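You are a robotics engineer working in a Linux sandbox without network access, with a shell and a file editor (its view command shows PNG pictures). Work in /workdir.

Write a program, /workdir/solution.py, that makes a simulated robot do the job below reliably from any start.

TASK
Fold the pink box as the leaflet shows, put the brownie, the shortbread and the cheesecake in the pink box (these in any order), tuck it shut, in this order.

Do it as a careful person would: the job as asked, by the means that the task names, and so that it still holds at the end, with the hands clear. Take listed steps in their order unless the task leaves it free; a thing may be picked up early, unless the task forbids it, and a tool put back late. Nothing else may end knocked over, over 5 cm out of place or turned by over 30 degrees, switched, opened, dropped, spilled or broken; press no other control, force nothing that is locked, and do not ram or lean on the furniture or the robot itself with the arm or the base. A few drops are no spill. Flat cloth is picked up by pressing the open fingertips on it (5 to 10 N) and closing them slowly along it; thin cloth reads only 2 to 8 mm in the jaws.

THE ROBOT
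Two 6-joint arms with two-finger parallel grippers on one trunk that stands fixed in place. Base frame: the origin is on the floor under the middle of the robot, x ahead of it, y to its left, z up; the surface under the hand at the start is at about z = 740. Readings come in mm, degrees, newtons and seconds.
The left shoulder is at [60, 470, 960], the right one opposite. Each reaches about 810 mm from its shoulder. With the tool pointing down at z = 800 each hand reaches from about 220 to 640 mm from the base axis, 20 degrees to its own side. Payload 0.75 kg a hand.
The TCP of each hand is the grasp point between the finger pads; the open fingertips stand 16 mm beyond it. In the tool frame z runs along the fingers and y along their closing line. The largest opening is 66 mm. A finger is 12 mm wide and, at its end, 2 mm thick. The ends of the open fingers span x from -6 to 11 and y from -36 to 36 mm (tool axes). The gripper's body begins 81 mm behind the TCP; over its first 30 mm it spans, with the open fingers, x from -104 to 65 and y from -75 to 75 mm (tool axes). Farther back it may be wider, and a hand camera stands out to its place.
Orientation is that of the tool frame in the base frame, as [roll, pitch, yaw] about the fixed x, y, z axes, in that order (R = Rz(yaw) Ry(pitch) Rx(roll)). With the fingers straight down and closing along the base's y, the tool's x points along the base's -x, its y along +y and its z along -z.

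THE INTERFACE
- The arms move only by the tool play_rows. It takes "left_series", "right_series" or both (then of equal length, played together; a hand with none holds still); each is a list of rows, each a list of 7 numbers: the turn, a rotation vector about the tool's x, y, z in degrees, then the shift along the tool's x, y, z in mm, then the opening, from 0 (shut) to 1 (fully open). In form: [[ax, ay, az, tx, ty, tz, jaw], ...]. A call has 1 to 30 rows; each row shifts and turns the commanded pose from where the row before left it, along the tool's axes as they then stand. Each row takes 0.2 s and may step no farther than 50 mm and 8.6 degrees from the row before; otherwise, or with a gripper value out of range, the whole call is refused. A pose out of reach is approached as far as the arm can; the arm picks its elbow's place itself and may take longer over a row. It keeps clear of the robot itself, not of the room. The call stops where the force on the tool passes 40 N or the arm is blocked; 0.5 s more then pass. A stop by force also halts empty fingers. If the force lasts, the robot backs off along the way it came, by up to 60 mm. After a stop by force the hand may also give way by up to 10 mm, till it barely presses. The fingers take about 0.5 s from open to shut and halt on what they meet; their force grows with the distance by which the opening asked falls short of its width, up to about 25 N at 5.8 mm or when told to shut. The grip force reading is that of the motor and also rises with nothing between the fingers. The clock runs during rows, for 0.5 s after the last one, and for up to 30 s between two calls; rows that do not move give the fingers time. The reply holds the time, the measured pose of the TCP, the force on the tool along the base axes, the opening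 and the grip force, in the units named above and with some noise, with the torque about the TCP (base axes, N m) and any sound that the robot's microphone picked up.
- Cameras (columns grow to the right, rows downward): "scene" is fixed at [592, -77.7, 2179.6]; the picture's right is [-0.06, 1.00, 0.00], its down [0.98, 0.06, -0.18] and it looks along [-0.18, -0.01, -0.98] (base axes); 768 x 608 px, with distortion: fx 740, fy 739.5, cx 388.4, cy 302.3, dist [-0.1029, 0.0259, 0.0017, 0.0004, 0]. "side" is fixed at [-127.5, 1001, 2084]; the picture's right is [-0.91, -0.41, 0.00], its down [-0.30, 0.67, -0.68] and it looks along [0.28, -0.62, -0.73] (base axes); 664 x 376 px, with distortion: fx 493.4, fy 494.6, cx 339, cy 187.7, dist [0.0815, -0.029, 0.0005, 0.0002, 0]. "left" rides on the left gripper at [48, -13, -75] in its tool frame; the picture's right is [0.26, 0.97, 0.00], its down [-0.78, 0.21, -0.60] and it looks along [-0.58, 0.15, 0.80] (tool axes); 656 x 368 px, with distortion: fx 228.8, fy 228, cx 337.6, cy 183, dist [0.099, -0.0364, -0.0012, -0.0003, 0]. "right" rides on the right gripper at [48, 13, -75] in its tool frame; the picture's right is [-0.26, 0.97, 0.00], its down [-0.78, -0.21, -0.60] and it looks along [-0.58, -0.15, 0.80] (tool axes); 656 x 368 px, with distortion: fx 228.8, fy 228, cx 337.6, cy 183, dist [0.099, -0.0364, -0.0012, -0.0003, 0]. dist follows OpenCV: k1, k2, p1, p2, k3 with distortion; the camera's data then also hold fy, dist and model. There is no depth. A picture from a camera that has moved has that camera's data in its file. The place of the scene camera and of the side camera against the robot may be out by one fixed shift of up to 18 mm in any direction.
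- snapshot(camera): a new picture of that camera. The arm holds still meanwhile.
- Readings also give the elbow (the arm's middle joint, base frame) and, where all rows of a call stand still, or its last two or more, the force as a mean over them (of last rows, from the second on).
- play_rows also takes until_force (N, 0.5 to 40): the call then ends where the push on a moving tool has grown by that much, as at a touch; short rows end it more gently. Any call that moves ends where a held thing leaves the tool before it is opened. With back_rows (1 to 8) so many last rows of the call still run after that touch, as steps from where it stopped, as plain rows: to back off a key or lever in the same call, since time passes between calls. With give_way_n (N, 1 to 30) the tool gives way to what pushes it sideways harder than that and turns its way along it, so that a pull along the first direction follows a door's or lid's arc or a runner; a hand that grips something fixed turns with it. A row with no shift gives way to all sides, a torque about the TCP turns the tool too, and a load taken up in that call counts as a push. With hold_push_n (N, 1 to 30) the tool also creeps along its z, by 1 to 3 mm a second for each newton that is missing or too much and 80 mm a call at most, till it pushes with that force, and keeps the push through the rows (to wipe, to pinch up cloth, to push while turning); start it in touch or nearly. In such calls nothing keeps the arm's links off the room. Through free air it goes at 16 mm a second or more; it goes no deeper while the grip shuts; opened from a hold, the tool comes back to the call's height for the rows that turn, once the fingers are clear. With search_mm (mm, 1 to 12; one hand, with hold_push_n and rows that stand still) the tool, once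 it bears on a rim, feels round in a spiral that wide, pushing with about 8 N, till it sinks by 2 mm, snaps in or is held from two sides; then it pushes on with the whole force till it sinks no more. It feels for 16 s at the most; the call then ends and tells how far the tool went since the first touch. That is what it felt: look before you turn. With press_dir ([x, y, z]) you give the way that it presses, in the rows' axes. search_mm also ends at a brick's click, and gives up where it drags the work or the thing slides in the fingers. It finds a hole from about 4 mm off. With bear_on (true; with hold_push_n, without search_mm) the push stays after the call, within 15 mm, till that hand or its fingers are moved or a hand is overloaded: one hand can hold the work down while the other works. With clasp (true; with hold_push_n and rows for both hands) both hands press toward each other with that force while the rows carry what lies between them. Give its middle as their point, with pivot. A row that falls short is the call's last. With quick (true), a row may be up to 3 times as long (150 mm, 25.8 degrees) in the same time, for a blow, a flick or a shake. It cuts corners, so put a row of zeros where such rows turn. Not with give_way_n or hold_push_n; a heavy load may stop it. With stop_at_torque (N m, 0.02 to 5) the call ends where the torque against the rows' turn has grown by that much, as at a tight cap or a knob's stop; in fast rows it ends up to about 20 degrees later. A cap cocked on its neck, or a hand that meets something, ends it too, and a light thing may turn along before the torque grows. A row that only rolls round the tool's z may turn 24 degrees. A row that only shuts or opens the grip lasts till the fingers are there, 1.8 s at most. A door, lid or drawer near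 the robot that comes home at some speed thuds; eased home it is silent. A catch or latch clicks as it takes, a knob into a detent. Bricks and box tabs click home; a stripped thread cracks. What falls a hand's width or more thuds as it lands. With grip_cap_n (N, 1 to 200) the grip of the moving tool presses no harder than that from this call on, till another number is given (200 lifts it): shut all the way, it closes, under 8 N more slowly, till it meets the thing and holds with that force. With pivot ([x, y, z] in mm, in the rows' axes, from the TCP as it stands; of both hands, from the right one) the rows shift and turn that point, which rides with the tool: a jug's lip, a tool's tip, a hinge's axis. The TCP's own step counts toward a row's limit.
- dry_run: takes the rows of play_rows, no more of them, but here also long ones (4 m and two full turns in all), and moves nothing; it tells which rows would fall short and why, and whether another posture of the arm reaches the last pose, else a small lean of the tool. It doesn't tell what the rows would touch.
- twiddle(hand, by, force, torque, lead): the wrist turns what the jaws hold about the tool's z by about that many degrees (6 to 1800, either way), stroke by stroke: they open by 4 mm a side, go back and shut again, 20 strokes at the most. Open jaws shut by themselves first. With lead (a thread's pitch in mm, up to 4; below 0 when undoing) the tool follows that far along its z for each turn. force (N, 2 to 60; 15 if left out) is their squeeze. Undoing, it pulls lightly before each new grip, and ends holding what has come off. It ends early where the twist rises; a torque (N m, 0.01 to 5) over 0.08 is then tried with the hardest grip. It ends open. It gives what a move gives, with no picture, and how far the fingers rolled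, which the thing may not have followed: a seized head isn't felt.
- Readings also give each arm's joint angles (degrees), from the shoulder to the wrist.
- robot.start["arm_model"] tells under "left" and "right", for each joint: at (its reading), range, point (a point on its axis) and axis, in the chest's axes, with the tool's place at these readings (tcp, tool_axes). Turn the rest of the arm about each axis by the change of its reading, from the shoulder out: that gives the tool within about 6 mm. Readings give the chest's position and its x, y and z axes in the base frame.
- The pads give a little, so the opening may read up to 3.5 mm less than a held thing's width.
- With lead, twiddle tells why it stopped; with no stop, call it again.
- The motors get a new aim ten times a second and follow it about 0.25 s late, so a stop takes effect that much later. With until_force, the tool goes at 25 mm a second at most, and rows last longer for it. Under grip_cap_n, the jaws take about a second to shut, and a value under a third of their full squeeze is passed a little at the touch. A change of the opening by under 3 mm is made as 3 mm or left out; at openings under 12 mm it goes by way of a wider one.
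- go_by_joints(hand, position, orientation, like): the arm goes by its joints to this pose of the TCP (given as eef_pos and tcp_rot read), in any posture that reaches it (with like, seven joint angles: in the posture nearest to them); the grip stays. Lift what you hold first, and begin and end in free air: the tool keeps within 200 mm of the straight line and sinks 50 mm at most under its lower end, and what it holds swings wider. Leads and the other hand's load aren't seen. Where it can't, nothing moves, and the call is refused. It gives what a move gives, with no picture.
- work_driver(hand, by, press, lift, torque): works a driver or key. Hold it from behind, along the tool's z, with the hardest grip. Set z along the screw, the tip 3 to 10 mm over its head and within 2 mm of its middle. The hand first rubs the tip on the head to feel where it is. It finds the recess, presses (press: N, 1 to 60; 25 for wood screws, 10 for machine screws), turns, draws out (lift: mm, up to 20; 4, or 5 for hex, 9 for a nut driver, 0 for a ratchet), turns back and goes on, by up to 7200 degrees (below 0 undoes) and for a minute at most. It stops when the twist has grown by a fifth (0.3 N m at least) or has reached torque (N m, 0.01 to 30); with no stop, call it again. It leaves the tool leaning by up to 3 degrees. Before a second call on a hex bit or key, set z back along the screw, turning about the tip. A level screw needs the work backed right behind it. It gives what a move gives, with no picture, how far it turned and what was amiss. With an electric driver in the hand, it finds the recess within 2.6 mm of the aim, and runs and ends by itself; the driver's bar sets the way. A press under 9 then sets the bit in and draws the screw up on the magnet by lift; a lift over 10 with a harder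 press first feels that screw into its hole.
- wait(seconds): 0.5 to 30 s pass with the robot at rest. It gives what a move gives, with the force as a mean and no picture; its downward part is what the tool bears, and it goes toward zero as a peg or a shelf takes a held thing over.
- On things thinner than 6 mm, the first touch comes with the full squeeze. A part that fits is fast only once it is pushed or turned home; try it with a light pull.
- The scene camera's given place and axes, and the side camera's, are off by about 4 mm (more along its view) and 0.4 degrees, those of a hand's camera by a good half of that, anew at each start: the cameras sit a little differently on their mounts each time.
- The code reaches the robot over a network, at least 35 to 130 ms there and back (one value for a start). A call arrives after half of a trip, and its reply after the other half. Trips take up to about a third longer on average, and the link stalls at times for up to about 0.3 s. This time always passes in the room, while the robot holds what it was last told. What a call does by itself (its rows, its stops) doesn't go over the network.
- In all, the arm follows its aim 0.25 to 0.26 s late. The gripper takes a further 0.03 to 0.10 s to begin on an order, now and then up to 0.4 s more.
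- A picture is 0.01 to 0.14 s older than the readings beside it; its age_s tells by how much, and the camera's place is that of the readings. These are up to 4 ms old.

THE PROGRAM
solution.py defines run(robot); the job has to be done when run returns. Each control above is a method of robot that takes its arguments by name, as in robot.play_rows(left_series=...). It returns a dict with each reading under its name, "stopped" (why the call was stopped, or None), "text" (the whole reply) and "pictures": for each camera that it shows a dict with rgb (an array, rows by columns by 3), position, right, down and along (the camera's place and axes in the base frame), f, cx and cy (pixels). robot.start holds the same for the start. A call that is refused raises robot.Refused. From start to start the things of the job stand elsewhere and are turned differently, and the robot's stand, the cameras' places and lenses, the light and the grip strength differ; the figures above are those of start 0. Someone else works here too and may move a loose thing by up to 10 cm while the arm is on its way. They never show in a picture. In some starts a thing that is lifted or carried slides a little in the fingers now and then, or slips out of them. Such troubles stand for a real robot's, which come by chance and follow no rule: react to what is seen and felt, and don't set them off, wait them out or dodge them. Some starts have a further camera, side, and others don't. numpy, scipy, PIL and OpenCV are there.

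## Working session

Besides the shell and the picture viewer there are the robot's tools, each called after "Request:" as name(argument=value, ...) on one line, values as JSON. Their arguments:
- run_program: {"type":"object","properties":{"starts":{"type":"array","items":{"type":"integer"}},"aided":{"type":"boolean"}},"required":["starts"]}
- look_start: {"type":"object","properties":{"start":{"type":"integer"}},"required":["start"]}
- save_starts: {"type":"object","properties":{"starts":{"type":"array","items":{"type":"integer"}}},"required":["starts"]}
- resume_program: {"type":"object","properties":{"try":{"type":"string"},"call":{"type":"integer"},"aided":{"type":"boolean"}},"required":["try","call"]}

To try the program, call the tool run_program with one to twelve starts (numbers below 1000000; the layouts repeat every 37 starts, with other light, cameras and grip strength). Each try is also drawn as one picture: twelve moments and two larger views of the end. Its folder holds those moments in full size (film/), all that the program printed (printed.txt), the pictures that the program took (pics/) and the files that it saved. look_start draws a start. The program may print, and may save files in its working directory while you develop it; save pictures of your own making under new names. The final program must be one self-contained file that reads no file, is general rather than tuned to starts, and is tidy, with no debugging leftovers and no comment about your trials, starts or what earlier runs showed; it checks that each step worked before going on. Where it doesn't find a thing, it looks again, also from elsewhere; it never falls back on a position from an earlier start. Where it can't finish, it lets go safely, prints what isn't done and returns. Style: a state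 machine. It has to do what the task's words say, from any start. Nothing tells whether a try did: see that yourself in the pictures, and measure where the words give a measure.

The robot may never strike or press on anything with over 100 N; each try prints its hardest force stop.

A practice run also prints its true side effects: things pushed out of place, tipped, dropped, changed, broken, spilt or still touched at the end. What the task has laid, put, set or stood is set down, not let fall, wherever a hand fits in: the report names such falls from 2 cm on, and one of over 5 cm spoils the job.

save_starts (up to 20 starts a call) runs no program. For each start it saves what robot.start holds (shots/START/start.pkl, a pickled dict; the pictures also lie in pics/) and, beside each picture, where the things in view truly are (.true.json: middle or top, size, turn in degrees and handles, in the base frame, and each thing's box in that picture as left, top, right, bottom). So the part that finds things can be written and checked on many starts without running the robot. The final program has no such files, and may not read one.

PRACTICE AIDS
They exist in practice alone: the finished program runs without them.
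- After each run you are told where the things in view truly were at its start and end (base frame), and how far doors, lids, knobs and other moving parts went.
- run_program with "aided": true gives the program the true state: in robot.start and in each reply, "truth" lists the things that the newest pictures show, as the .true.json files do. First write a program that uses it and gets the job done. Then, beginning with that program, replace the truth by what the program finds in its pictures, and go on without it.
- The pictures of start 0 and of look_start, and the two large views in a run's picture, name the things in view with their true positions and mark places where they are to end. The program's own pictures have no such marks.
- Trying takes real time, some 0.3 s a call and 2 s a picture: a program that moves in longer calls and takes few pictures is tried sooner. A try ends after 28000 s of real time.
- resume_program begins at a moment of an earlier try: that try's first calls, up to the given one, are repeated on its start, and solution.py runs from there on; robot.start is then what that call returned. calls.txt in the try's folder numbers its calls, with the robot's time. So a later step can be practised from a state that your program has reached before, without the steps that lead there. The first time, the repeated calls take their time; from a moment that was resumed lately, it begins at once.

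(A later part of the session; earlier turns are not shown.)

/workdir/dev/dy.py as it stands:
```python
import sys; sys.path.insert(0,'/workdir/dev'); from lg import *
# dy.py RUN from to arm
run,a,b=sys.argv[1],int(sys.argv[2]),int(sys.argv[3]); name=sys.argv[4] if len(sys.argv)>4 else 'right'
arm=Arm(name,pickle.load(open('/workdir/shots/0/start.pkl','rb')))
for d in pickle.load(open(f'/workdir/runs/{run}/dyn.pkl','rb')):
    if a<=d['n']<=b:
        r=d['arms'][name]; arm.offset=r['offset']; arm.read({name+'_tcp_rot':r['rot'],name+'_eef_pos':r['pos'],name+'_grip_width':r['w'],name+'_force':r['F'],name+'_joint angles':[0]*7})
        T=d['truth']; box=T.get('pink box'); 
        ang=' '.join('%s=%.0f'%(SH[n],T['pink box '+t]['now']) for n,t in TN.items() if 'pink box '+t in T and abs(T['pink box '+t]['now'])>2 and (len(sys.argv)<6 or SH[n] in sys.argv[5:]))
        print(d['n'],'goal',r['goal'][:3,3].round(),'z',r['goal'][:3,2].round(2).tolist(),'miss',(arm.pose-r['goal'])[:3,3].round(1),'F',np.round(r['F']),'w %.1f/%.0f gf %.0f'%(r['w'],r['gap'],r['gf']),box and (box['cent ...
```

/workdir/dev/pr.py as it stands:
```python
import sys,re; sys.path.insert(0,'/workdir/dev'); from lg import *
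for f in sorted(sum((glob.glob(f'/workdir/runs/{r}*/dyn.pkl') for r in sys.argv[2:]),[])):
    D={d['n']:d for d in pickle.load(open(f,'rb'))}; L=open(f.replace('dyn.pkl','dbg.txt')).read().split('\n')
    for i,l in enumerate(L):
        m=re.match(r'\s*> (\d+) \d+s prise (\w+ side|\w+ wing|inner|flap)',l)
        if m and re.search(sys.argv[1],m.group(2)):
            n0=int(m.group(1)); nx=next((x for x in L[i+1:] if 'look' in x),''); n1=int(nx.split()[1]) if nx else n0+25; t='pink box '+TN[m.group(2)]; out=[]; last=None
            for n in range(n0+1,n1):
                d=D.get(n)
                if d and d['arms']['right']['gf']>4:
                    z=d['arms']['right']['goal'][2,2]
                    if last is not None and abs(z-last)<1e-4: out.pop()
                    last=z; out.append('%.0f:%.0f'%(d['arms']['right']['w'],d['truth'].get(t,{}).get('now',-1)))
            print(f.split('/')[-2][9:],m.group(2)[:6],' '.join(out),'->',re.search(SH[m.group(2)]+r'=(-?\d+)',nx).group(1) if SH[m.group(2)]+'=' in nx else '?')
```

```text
truly, at the start (base frame, mm): pink box middle [302.0, -167.0, 741.0], turned 164.0 degrees; brownie middle [599.0, 83.0, 751.0], turned -151.0 degrees; pink box inside top [301.0, -168.0, 743.0], turned 164.0 degrees; shortbread middle [319.0, 153.0, 749.0], turned 51.0 degrees; cheesecake middle [409.0, 167.0, 751.0], turned 46.0 degrees; pink box inner wall middle [352.0, 6.0, 741.0], turned to 0.0 degrees (shut 90.0, open 0.0); pink box wall top middle [344.0, -22.0, 741.0], turned to -0.0 degrees (shut 90.0, open 0.0); pink box left side middle [414.0, -200.0, 741.0], turned to 0.0 degrees (shut 90.0, open 0.0); pink box right front ear middle [224.0, -16.0, 741.0], turned to -0.0 degrees (shut 90.0, open 0.0); pink box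 front wall middle [336.0, -49.0, 741.0], turned to -0.0 degrees (shut 90.0, open 0.0); pink box right side middle [189.0, -134.0, 741.0], turned to 0.0 degrees (shut 90.0, open 0.0); pink box back wall middle [267.0, -284.0, 741.0], turned to -0.0 degrees (shut 90.0, open 0.0); pink box left front ear middle [448.0, -82.0, 741.0], turned to -0.0 degrees (shut 90.0, open 0.0); pink box left back ear middle [380.0, -316.0, 741.0], turned to 0.0 degrees (shut 90.0, open 0.0); pink box right back ear middle [155.0, -250.0, 741.0], turned to 0.0 degrees (shut 90.0, open 0.0); pink box lid middle [234.0, -396.0, 741.0], turned to 0.0 degrees (shut 90.0, open 0.0)
truly, at the end (base frame, mm): pink box middle [283.0, -569.0, 1091.0], turned 41.0 degrees; brownie middle [549.0, 345.0, 751.0], turned -130.0 degrees; shortbread middle [484.0, 246.0, 749.0], turned 74.0 degrees; cheesecake middle [364.0, 245.0, 751.0], turned 51.0 degrees; pink box right side middle [332.0, -518.0, 999.0], turned to 21.6 degrees (shut 90.0, open 0.0); pink box right back ear middle [222.0, -494.0, 954.0], turned to 0.7 degrees (shut 90.0, open 0.0); pink box back wall middle [173.0, -544.0, 1045.0], turned to 2.3 degrees (shut 90.0, open 0.0); pink box right lid wing middle [139.0, -422.0, 953.0], turned to 0.7 degrees (shut 90.0, open 0.0); pink box right front ear middle [443.0, -543.0, 1045.0], turned to 0.5 degrees (shut 90.0, open 0.0); pink box lid middle [95.0, -464.0, 1041.0], turned to 45.2 degrees (shut 90.0, open 0.0); pink box left side middle [243.0, -581.0, 1180.0], turned to 82.0 degrees (shut 90.0, open 0.0); pink box front wall middle [394.0, -594.0, 1137.0], turned to 0.3 degrees (shut 90.0, open 0.0); pink box left back ear middle [133.0, -557.0, 1134.0], turned to 0.4 degrees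 (shut 90.0, open 0.0); pink box wall top middle [420.0, -599.0, 1148.0], turned to 0.7 degrees (shut 90.0, open 0.0); pink box inner wall middle [446.0, -604.0, 1159.0], turned to 0.8 degrees (shut 90.0, open 0.0); pink box left front ear middle [354.0, -606.0, 1226.0], turned to -0.7 degrees (shut 90.0, open 0.0)
truly, parts that move: pink box inner wall turns from 90 (shut) to 0 (open) degrees: 0 at the start, 0 to 3.5 on the way, 0.8 at the end; pink box wall top turns from 90 (shut) to 0 (open) degrees: -0 at the start, -0.1 to 3.9 on the way, 0.7 at the end; pink box left side turns from 90 (shut) to 0 (open) degrees: 0 at the start, 0 to 137.4 on the way, 82 at the end; pink box right front ear turns from 90 (shut) to 0 (open) degrees: -0 at the start, -0 to 1.1 on the way, 0.5 at the end; pink box front wall turns from 90 (shut) to 0 (open) degrees: -0 at the start, -0 to 2.1 on the way, 0.3 at the end; pink box right side turns from 90 (shut) to 0 (open) degrees: 0 at the start, 0 to 44.2 on the way, 21.6 at the end; pink box back wall turns from 90 (shut) to 0 (open) degrees: -0 at the start, -10.1 to 2.7 on the way, 2.3 at the end; pink box left front ear turns from 90 (shut) to 0 (open) degrees: -0 at the start, -4.1 to 0.3 on the way, -0.7 at the end
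Not done: raise the near side, turn in the far back ear, turn in the near back ear, turn in the near front ear, turn in the far front ear, raise the inner wall, lock the front wall, raise the far wing, raise the flap, raise the near wing, square the near back ear, square the far back ear, raise the back wall, put in the cheesecake, put in the shortbread, put in the brownie, tuck the box shut
END raise the near side troubles 23 visits 1 1 4 4 5 24 calls 441 sim 889 real 588 cpu 74

start 63: the program ran to its end; ended at 2732 s after 1126 calls; force stops 0; side effects: none; picture: runs/096_start63/film.png
truly, at the start (base frame, mm): pink box middle [472.0, -159.0, 741.0], turned 155.0 degrees; brownie middle [412.0, 64.0, 751.0], turned -141.0 degrees; pink box inside top [471.0, -160.0, 743.0], turned 155.0 degrees; shortbread middle [429.0, 194.0, 749.0], turned -169.0 degrees; cheesecake middle [283.0, 24.0, 751.0], turned 68.0 degrees; pink box right back ear middle [314.0, -219.0, 741.0], turned to 0.0 degrees (shut 90.0, open 0.0); pink box right side middle [366.0, -108.0, 741.0], turned to 0.0 degrees (shut 90.0, open 0.0); pink box back wall middle [419.0, -269.0, 741.0], turned to -0.0 degrees (shut 90.0, open 0.0); pink box right lid wing middle [271.0, -332.0, 741.0], turned to 0.0 degrees (shut 90.0, open 0.0); pink box right front ear middle [418.0, 2.0, 741.0], turned to -0.0 degrees (shut 90.0, open 0.0); pink box lid middle [369.0, -375.0, 741.0], turned to 0.0 degrees (shut 90.0, open 0.0); pink box front wall middle [524.0, -48.0, 741.0], turned to -0.0 degrees (shut 90.0, open 0.0); pink box left back ear middle [525.0, -319.0, 741.0], turned to 0.0 degrees (shut 90.0, open 0.0); pink box left side middle [578.0, -209.0, 741.0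], turned to 0.0 degrees (shut 90.0, open 0.0); pink box wall top middle [537.0, -22.0, 741.0], turned to -0.0 degrees (shut 90.0, open 0.0); pink box inner wall middle [549.0, 4.0, 741.0], turned to 0.0 degrees (shut 90.0, open 0.0)
truly, at the end (base frame, mm): pink box middle [367.0, 24.0, 741.0], turned 178.0 degrees; brownie middle [358.0, -3.0, 754.0], turned -92.0 degrees; pink box inside top [367.0, 22.0, 743.0], turned 178.0 degrees; shortbread middle [329.0, 59.0, 752.0], turned -2.0 degrees; cheesecake middle [407.0, 56.0, 754.0], turned 178.0 degrees; brass vane wheel middle [624.0, 630.0, 805.0], turned -90.0 degrees; pink box wall top middle [370.0, 118.0, 793.0], turned to 80.1 degrees (shut 90.0, open 0.0); pink box right front ear middle [307.0, 119.0, 767.0], turned to 89.6 degrees (shut 90.0, open 0.0); pink box front wall middle [370.0, 121.0, 767.0], turned to 89.5 degrees (shut 90.0, open 0.0)
truly, parts that move: pink box right back ear turns from 90 (shut) to 0 (open) degrees: 0 at the start, -0.6 to 152 on the way, 89.5 at the end; pink box right side turns from 90 (shut) to 0 (open) degrees: 0 at the start, 0 to 133.8 on the way, 89.3 at the end; pink box back wall turns from 90 (shut) to 0 (open) degrees: -0 at the start, -1 to 90.5 on the way, 88.4 at the end; pink box right lid wing turns from 90 (shut) to 0 (open) degrees: 0 at the start, 0 to 156.6 on the way, 93.3 at the end; pink box right front ear turns from 90 (shut) to 0 (open) degrees: -0 at the start, -1.2 to 139 on the way, 89.6 at the end; pink box lid turns from 90 (shut) to 0 (open) degrees: 0 at the start, -1.9 to 92.2 on the way, 92.2 at the end; pink box front wall turns from 90 (shut) to 0 (open) degrees: -0 at the start, -0.8 to 90.6 on the way, 89.5 at the end; pink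 box left back ear turns from 90 (shut) to 0 (open) degrees: 0 at the start, -4.7 to 155.4 on the way, 90 at the end
END None troubles 0 visits 1 1 4 4 5 4 3 2 2 2 5 3 5 3 5 3 2 3 3 2 2 5 calls 1126 sim 2732 real 1508 cpu 138

start 64: the program ran to its end; ended at 2654 s after 1081 calls; force stops 0; side effects: none; picture: runs/096_start64/film.png
truly, at the start (base frame, mm): pink box middle [460.0, -187.0, 741.0], turned 160.0 degrees; brownie middle [294.0, 42.0, 751.0], turned 91.0 degrees; pink box inside top [460.0, -189.0, 743.0], turned 160.0 degrees; shortbread middle [543.0, 84.0, 749.0], turned 120.0 degrees; cheesecake middle [487.0, 217.0, 751.0], turned -107.0 degrees; pink box right side middle [350.0, -147.0, 741.0], turned to 0.0 degrees (shut 90.0, open 0.0); pink box right back ear middle [309.0, -262.0, 741.0], turned to 0.0 degrees (shut 90.0, open 0.0); pink box back wall middle [419.0, -302.0, 741.0], turned to -0.0 degrees (shut 90.0, open 0.0); pink box right front ear middle [392.0, -32.0, 741.0], turned to -0.0 degrees (shut 90.0, open 0.0); pink box front wall middle [502.0, -72.0, 741.0], turned to -0.0 degrees (shut 90.0, open 0.0); pink box wall top middle [512.0, -45.0, 741.0], turned to -0.0 degrees (shut 90.0, open 0.0); pink box left side middle [570.0, -227.0, 741.0], turned to 0.0 degrees (shut 90.0, open 0.0); pink box inner wall middle [522.0, -18.0, 741.0], turned to 0.0 degrees (shut 90.0, open 0.0); pink box right lid wing middle [277.0, -379.0, 741.0], turned to 0.0 degrees (shut 90.0, open 0.0); pink box left back ear middle [529.0, -342.0, 741.0], turned to 0.0 degrees (shut 90.0, open 0.0); pink box lid middle [379.0, -412.0, 741.0], turned to 0.0 degrees (shut 90.0, open 0.0)
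truly, at the end (base frame, mm): pink box middle [365.0, 24.0, 741.0], turned -180.0 degrees; brownie middle [357.0, -9.0, 754.0], turned 180.0 degrees; pink box inside top [365.0, 22.0, 743.0], turned -180.0 degrees; shortbread middle [328.0, 57.0, 752.0], turned 180.0 degrees; cheesecake middle [405.0, 57.0, 754.0], turned 0.0 degrees; pink box wall top middle [365.0, 117.0, 793.0], turned to 80.5 degrees (shut 90.0, open 0.0); pink box right front ear middle [302.0, 117.0, 767.0], turned to 89.6 degrees (shut 90.0, open 0.0); brass vane wheel middle [624.0, 680.0, 805.0], turned -90.0 degrees; pink box front wall middle [365.0, 120.0, 767.0], turned to 89.5 degrees (shut 90.0, open 0.0)
truly, parts that move: pink box right side turns from 90 (shut) to 0 (open) degrees: 0 at the start, 0 to 134.4 on the way, 89.4 at the end; pink box right back ear turns from 90 (shut) to 0 (open) degrees: 0 at the start, -0.5 to 151.5 on the way, 89.3 at the end; pink box back wall turns from 90 (shut) to 0 (open) degrees: -0 at the start, -1.2 to 90.5 on the way, 86.8 at the end; pink box right front ear turns from 90 (shut) to 0 (open) degrees: -0 at the start, -0.6 to 139.8 on the way, 89.6 at the end; pink box front wall turns from 90 (shut) to 0 (open) degrees: -0 at the start, -0.2 to 92.2 on the way, 89.5 at the end; pink box wall top turns from 90 (shut) to 0 (open) degrees: -0 at the start, -0 to 81.8 on the way, 80.5 at the end; pink box left side turns from 90 (shut) to 0 (open) degrees: 0 at the start, 0 to 137.5 on the way, 89.4 at the end; pink box inner wall turns from 90 (shut) to 0 (open) degrees: 0 at the start, 0 to 126.2 on the way, 98.6 at the end
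END None troubles 0 visits 1 1 3 4 4 4 3 2 2 2 5 3 6 3 5 3 2 3 3 2 2 4 calls 1081 sim 2654 real 1376 cpu 97

start 67: the program ran to its end; ended at 2548 s after 1065 calls; force stops 0; side effects: none; picture: runs/096_start67/film.png
truly, at the start (base frame, mm): pink box middle [300.0, -71.0, 741.0], turned 179.0 degrees; brownie middle [314.0, 230.0, 751.0], turned 36.0 degrees; pink box inside top [300.0, -73.0, 743.0], turned 179.0 degrees; shortbread middle [481.0, 97.0, 749.0], turned -98.0 degrees; cheesecake middle [551.0, 303.0, 751.0], turned 41.0 degrees; pink box right side middle [183.0, -70.0, 741.0], turned to 0.0 degrees (shut 90.0, open 0.0); pink box back wall middle [299.0, -194.0, 741.0], turned to -0.0 degrees (shut 90.0, open 0.0); pink box right back ear middle [182.0, -191.0, 741.0], turned to 0.0 degrees (shut 90.0, open 0.0); pink box left side middle [417.0, -73.0, 741.0], turned to 0.0 degrees (shut 90.0, open 0.0); pink box front wall middle [302.0, 51.0, 741.0], turned to -0.0 degrees (shut 90.0, open 0.0); pink box right front ear middle [185.0, 53.0, 741.0], turned to -0.0 degrees (shut 90.0, open 0.0); pink box left back ear middle [415.0, -195.0, 741.0], turned to 0.0 degrees (shut 90.0, open 0.0); pink box wall top middle [302.0, 80.0, 741.0], turned to -0.0 degrees (shut 90.0, open 0.0); pink box inner wall middle [303.0, 108.0, 741.0], turned to 0.0 degrees (shut 90.0, open 0.0); pink box left front ear middle [419.0, 50.0, 741.0], turned to -0.0 degrees (shut 90.0, open 0.0); pink box lid middle [297.0, -311.0, 741.0], turned to 0.0 degrees (shut 90.0, open 0.0)
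truly, at the end (base frame, mm): pink box middle [368.0, 21.0, 741.0], turned 179.0 degrees; pink box inside top [368.0, 20.0, 743.0], turned 179.0 degrees; shortbread middle [332.0, 55.0, 752.0], turned -1.0 degrees; cheesecake middle [408.0, 52.0, 754.0], turned 178.0 degrees; pink box wall top middle [370.0, 115.0, 793.0], turned to 80.3 degrees (shut 90.0, open 0.0); pink box right front ear middle [308.0, 116.0, 767.0], turned to 89.6 degrees (shut 90.0, open 0.0); pink box front wall middle [370.0, 118.0, 767.0], turned to 89.5 degrees (shut 90.0, open 0.0); pink box inner wall middle [370.0, 111.0, 769.0], turned to 98.8 degrees (shut 90.0, open 0.0)
truly, parts that move: pink box right side turns from 90 (shut) to 0 (open) degrees: 0 at the start, 0 to 133.1 on the way, 89.4 at the end; pink box back wall turns from 90 (shut) to 0 (open) degrees: -0 at the start, -0.9 to 90.5 on the way, 87.6 at the end; pink box right back ear turns from 90 (shut) to 0 (open) degrees: 0 at the start, -0.1 to 151.5 on the way, 89.4 at the end; pink box left side turns from 90 (shut) to 0 (open) degrees: 0 at the start, 0 to 137.1 on the way, 89.4 at the end; pink box front wall turns from 90 (shut) to 0 (open) degrees: -0 at the start, -0.2 to 91.1 on the way, 89.5 at the end; pink box right front ear turns from 90 (shut) to 0 (open) degrees: -0 at the start, -0.5 to 141 on the way, 89.6 at the end; pink box left back ear turns from 90 (shut) to 0 (open) degrees: 0 at the start, -3.8 to 154.5 on the way, 89.4 at the end; pink box wall top turns from 90 (shut) to 0 (open) degrees: -0 at the start, -0.9 to 82 on the way, 80.3 at the end
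END None troubles 0 visits 1 1 2 1 5 5 3 3 2 2 5 3 6 3 5 3 2 3 3 2 2 4 calls 1065 sim 2548 real 1356 cpu 97

start 68: the program ran to its end; ended at 2568 s after 1058 calls; force stops 1, the hardest at 40 N; side effects: none; picture: runs/096_start68/film.png
truly, at the start (base frame, mm): pink box middle [366.0, -135.0, 741.0], turned 146.0 degrees; brownie middle [333.0, 163.0, 751.0], turned -108.0 degrees; pink box inside top [365.0, -136.0, 743.0], turned 146.0 degrees; shortbread middle [327.0, 234.0, 749.0], turned 176.0 degrees; cheesecake middle [452.0, 332.0, 751.0], turned -147.0 degrees; pink box right front ear middle [338.0, 32.0, 741.0], turned to -0.0 degrees (shut 90.0, open 0.0); pink box front wall middle [434.0, -34.0, 741.0], turned to -0.0 degrees (shut 90.0, open 0.0); pink box right side middle [269.0, -69.0, 741.0], turned to 0.0 degrees (shut 90.0, open 0.0); pink box wall top middle [451.0, -10.0, 741.0], turned to -0.0 degrees (shut 90.0, open 0.0); pink box inner wall middle [467.0, 14.0, 741.0], turned to 0.0 degrees (shut 90.0, open 0.0); pink box left front ear middle [532.0, -99.0, 741.0], turned to -0.0 degrees (shut 90.0, open 0.0); pink box right back ear middle [201.0, -170.0, 741.0], turned to 0.0 degrees (shut 90.0, open 0.0); pink box left side middle [463.0, -200.0, 741.0], turned to -0.0 degrees (shut 90.0, open 0.0); pink box back wall middle [298.0, -236.0, 741.0], turned to -0.0 degrees (shut 90.0, open 0.0); pink box left back ear middle [395.0, -301.0, 741.0], turned to 0.0 degrees (shut 90.0, open 0.0); pink box right lid wing middle [141.0, -276.0, 741.0], turned to 0.0 degrees (shut 90.0, open 0.0)
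truly, at the end (base frame, mm): pink box middle [362.0, 18.0, 741.0], turned 179.0 degrees; brownie middle [355.0, -14.0, 754.0], turned -91.0 degrees; pink box inside top [362.0, 17.0, 743.0], turned 179.0 degrees; shortbread middle [324.0, 54.0, 752.0], turned 179.0 degrees; cheesecake middle [402.0, 50.0, 754.0], turned -1.0 degrees; pink box wall top middle [364.0, 112.0, 793.0], turned to 80.8 degrees (shut 90.0, open 0.0); pink box right front ear middle [301.0, 113.0, 768.0], turned to 89.6 degrees (shut 90.0, open 0.0); pink box front wall middle [364.0, 115.0, 767.0], turned to 89.5 degrees (shut 90.0, open 0.0)
truly, parts that move: pink box right front ear turns from 90 (shut) to 0 (open) degrees: -0 at the start, -6.3 to 137.8 on the way, 89.6 at the end; pink box front wall turns from 90 (shut) to 0 (open) degrees: -0 at the start, -0.7 to 90.6 on the way, 89.5 at the end; pink box right side turns from 90 (shut) to 0 (open) degrees: 0 at the start, 0 to 138.8 on the way, 89 at the end; pink box wall top turns from 90 (shut) to 0 (open) degrees: -0 at the start, -0 to 81.8 on the way, 80.8 at the end; pink box inner wall turns from 90 (shut) to 0 (open) degrees: 0 at the start, -0.2 to 125.3 on the way, 98.3 at the end; pink box left front ear turns from 90 (shut) to 0 (open) degrees: -0 at the start, -5.1 to 142.4 on the way, 89.6 at the end; pink box right back ear turns from 90 (shut) to 0 (open) degrees: 0 at the start, -6.4 to 152.3 on the way, 89.6 at the end; pink box left side turns from 90 (shut) to 0 (open) degrees: -0 at the start, -0 to 138 on the way, 89 at the end
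END None troubles 1 visits 1 1 2 5 4 4 3 2 2 2 5 3 5 3 5 3 2 3 3 2 2 3 calls 1058 sim 2568 real 1419 cpu 129
```

```bash
cd /workdir; sed -n '/Done: raise the far side/,$p' runs/096_start99/dbg.txt | head -14 | cut -c1-200; for s in 95 96 98 68; do grep -B2 -A2 Trouble runs/096_start$s/dbg.txt | cut -c1-170; echo; done; python3 dev/pr.py 'near side' 096 | cut -c1-250
```

```text
Done: raise the far side
    look 257 near side [ 307. -184.   83.] NS=1 
  > 257 548s carry right far side -40 1.0 0 [ 412. -200.   90.] margin 66
    look 271 near side [ 409. -200.   90.] NS=1 
  > 271 575s prise near side -55 -1 0 margin 22
   !! 288 ['the right upper arm leant on something, up to 16 N']
   !! 290 ['the right upper arm leant on something, up to 17 N']
    look 292 near side [ 332. -325.   12.] LID=-11 NS=22 ERR [102.7 107.1  78.4] LID=11 NS=-22 q0.10/366 NOFIT
   !! 293 ['the right forearm leant on something, up to 8 N']
Trouble (raise the near side): the box is not in sight
   !! 295 ['the right forearm leant on something, up to 7 N']
   !! 297 ['the right forearm leant on something, up to 18 N']
    look 299 near side [ 442. -344.   -2.] BW=-10 LID=67 NS=22 ERR [-35.6 143.8  91.7] BW=10 LID=-67 NS=-22 q0.00/499 NOFIT
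   !! 300 ['the right forearm leant on something, up to 13 N']
  > 887 2265s move_cake left cheesecake 58.0 [413.  53. 180.] margin 6
    sees 894 cheesecake False 0.65 true [-56.4  37.7  -0.5]
Trouble (put in the cheesecake): the cheesecake is no longer there
    look 902 base [372.  21.  90.]  
    cake cheesecake [347.0, 248.0, 751.0] 0 err [ 3.4 -1.7 -1. ]

    look 563 far wing [346. -16.  87.] fw=20 
  > 563 1327s scoop 32 138 far wing -245 1 0 margin 27
Trouble (raise the far wing): the far wing slipped out of the pinch
    look 580 far wing [337. -14.  84.] fw=20 
  > 580 1361s scoop 32 138 far wing -245 1 0 margin 44

    look 674 far wing [339. -18.  88.] fw=21 
  > 674 1647s scoop 32 138 far wing -245 1 0 margin 32
Trouble (raise the far wing): the far wing slipped out of the pinch
    look 692 far wing [330. -15.  85.] fw=21 
  > 692 1684s scoop 32 138 far wing -245 1 0 margin 44
Trouble (raise the far wing): the far wing slipped out of the pinch
    look 711 far wing [322. -12.  82.] fw=21 
  > 711 1720s prise far wing -245 1 0 margin 47

  > 702 1680s flatten near wing -240 -1 0 margin 47
   !! 713 ['stopped in row 3 (right hand): the force on the tool passed its limit at 40 N (the readings are from after the stop); the commanded pose is ']
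Trouble (raise the near wing): stopped in row 3 (right hand): the force on the tool passed its limit at 40 N (the readings are from after the stop)
    look 720 near wing [476. -27.  92.] nw=92 
Done: raise the near wing

63 near s 58:4 57:17 57:27 56:36 55:45 53:53 -> 28
64 near s 62:4 62:18 61:28 58:37 56:46 54:55 -> 29
67 near s 65:4 64:18 63:29 -> 14
67 near s 60:15 59:32 57:42 56:52 54:62 51:72 -> 40
68 near s 60:4 59:18 58:27 57:37 55:45 54:54 -> 29
92 near s 59:5 58:18 58:27 57:37 56:46 -> 29
93 near s 65:4 64:18 63:29 57:37 56:46 54:54 -> 28
94 near s 61:4 60:17 59:27 58:36 56:46 -> 28
95 near s 62:5 62:19 60:28 56:37 55:46 54:54 -> 29
96 near s 62:4 61:18 60:28 57:36 56:45 54:53 -> 28
97 near s 58:4 58:17 57:27 56:36 55:45 -> 21
98 near s 64:4 63:18 62:28 59:38 55:44 -> 26
99 near s 61:5 60:18 59:28 55:36 54:44 -> 22
```

```bash
cd /workdir; cat dev/pr.py; ls runs/096_start99/film | head -20
```

```text
import sys,re; sys.path.insert(0,'/workdir/dev'); from lg import *
for f in sorted(sum((glob.glob(f'/workdir/runs/{r}*/dyn.pkl') for r in sys.argv[2:]),[])):
    D={d['n']:d for d in pickle.load(open(f,'rb'))}; L=open(f.replace('dyn.pkl','dbg.txt')).read().split('\n')
    for i,l in enumerate(L):
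        m=re.match(r'\s*> (\d+) \d+s prise (\w+ side|\w+ wing|inner|flap)',l)
        if m and re.search(sys.argv[1],m.group(2)):
            n0=int(m.group(1)); nx=next((x for x in L[i+1:] if 'look' in x),''); n1=int(nx.split()[1]) if nx else n0+25; t='pink box '+TN[m.group(2)]; out=[]; last=None
            for n in range(n0+1,n1):
                d=D.get(n)
                if d and d['arms']['right']['gf']>4:
                    z=d['arms']['right']['goal'][2,2]
                    if last is not None and abs(z-last)<1e-4: out.pop()
                    last=z; out.append('%.0f:%.0f'%(d['arms']['right']['w'],d['truth'].get(t,{}).get('now',-1)))
            print(f.split('/')[-2][9:],m.group(2)[:6],' '.join(out),'->',re.search(SH[m.group(2)]+r'=(-?\d+)',nx).group(1) if SH[m.group(2)]+'=' in nx else '?')
00_0s.png
01_95s.png
02_353s.png
03_575s.png
04_664s.png
05_738s.png
06_763s.png
07_799s.png
08_823s.png
09_847s.png
10_883s.png
11_889s.png
```

```bash
cd /workdir && ls && wc -l src/*.py && python3 dev/dy.py 096_start99 268 294 right NS FS
```

```text
__pycache__
dev
pics
runs
shots
solution.py
src
start0
  121 src/a_geometry.py
  253 src/b_arm.py
  107 src/c_box.py
  161 src/d_sight.py
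  229 src/d_tfit.py
  191 src/e_eyes.py
  182 src/f_motion.py
  495 src/g_strokes.py
  301 src/h_job.py
 2040 total
269 goal [ 257. -266.  904.] z [0.07, -0.0, -1.0] miss [ 1.1 -1.2  0. ] F [ 4.  3. -1.] w 65.8/66 gf 0 ([413.0, -204.0, 741.0], -180.0, 0) FS=81
272 goal [ 291. -251.  755.] z [0.1, 0.0, -0.99] miss [0.3 1.5 0.4] F [0. 0. 2.] w 65.8/64 gf 0 ([413.0, -204.0, 741.0], -180.0, 0) FS=81
273 goal [ 291. -251.  755.] z [0.1, 0.0, -0.99] miss [-0.5  0.5  0.8] F [-4. -1.  1.] w 65.8/64 gf 0 ([413.0, -204.0, 741.0], -180.0, 0) FS=81
274 goal [ 291. -251.  755.] z [0.1, 0.0, -0.99] miss [1.6 2.2 0.4] F [ 0. -1.  2.] w 65.8/64 gf 0 ([413.0, -204.0, 741.0], -180.0, 0) FS=81
275 goal [ 291. -251.  755.] z [0.1, 0.0, -0.99] miss [-0.5 -1.6 -0.7] F [2. 1. 0.] w 65.8/64 gf 0 ([413.0, -204.0, 741.0], -180.0, 0) FS=81
276 goal [ 291. -251.  755.] z [0.1, 0.0, -0.99] miss [ 0.8  0.3 -0.6] F [-1. -2. -1.] w 65.8/64 gf 0 ([413.0, -204.0, 741.0], -180.0, 0) FS=81
277 goal [ 303. -251.  742.] z [0.05, 0.0, -1.0] miss [-1.6  1.9  0.5] F [-6. -1. 15.] w 65.3/64 gf 0 ([417.0, -205.0, 741.0], -180.0, 0) FS=81
278 goal [ 303. -251.  742.] z [0.05, 0.0, -1.0] miss [-1.5  1.9  0.5] F [-6. -2. 19.] w 65.0/64 gf 0 ([418.0, -205.0, 741.0], -180.0, 0) FS=81
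279 goal [ 303. -251.  743.] z [-0.01, -0.0, -1.0] miss [1.5 2.2 0.3] F [-8. -3. 19.] w 60.7/53 gf 10 ([418.0, -205.0, 741.0], -180.0, 0) FS=81 NS=5
280 goal [ 305. -251.  749.] z [-0.21, -0.0, -0.98] miss [0.4 2.8 0.7] F [-8. -2. 22.] w 59.8/53 gf 9 ([419.0, -205.0, 741.0], -180.0, 0) FS=81 NS=18
281 goal [ 307. -251.  753.] z [-0.34, -0.0, -0.94] miss [1.  3.2 0.8] F [-7. -2. 20.] w 59.0/53 gf 9 ([419.0, -204.0, 741.0], -180.0, 0) FS=81 NS=28
282 goal [ 309. -251.  757.] z [-0.47, -0.0, -0.88] miss [0.3 3.3 0.6] F [-7.  1. 18.] w 55.2/53 gf 7 ([421.0, -204.0, 741.0], -180.0, 0) FS=81 NS=36
283 goal [ 313. -250.  759.] z [-0.59, -0.0, -0.81] miss [-0.5  3.4  1.4] F [-9. -2. 23.] w 54.2/53 gf 4 ([421.0, -204.0, 741.0], -180.0, 0) FS=81 NS=44
284 goal [ 313. -250.  759.] z [-0.59, -0.0, -0.81] miss [-0.3  3.5  1.4] F [-9. -2. 20.] w 54.2/53 gf 5 ([422.0, -204.0, 741.0], -180.0, 0) FS=81 NS=44
285 goal [ 315. -250.  761.] z [-0.69, -0.0, -0.72] miss [-0.4  2.9  0.6] F [-6.  0. 17.] w 50.2/53 gf 0 ([428.0, -205.0, 741.0], -180.0, 0) FS=81 NS=22
286 goal [ 315. -250.  761.] z [-0.69, -0.0, -0.72] miss [0.4 2.9 0.7] F [-5.  0. 17.] w 50.2/53 gf 0 ([428.0, -204.0, 741.0], -179.0, 0) FS=81 NS=22
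287 goal [ 305. -251.  805.] z [-0.37, -0.0, -0.93] miss [-0.7 -0.7 -2.2] F [ 5.  2. -3.] w 66.0/66 gf 0 ([420.0, -209.0, 829.0], -180.0, 27) FS=81 NS=22
288 goal [ 377. -267.  898.] z [-0.61, -0.0, -0.79] miss [ 3.4  6.4 -2.5] F [ 4.  4. -6.] w 64.8/66 gf 0 ([471.0, -339.0, 929.0], 143.0, 69) FS=81 NS=22
290 goal [ 258. -267.  912.] z [0.07, 0.0, -1.0] miss [ 0.7 -2.1 -0.6] F [ 3.  4. -1.] w 66.0/66 gf 0 ([335.0, -336.0, 974.0], 128.0, 65) FS=80 NS=22
293 goal [ 284. -480. 1000.] z [0.0, 0.0, -1.0] miss [ 2.  2. -3.] F [ 6.  2. -8.] w 66.0/66 gf 0 ([341.0, -557.0, 1068.0], 103.0, 63) FS=80 NS=22
```

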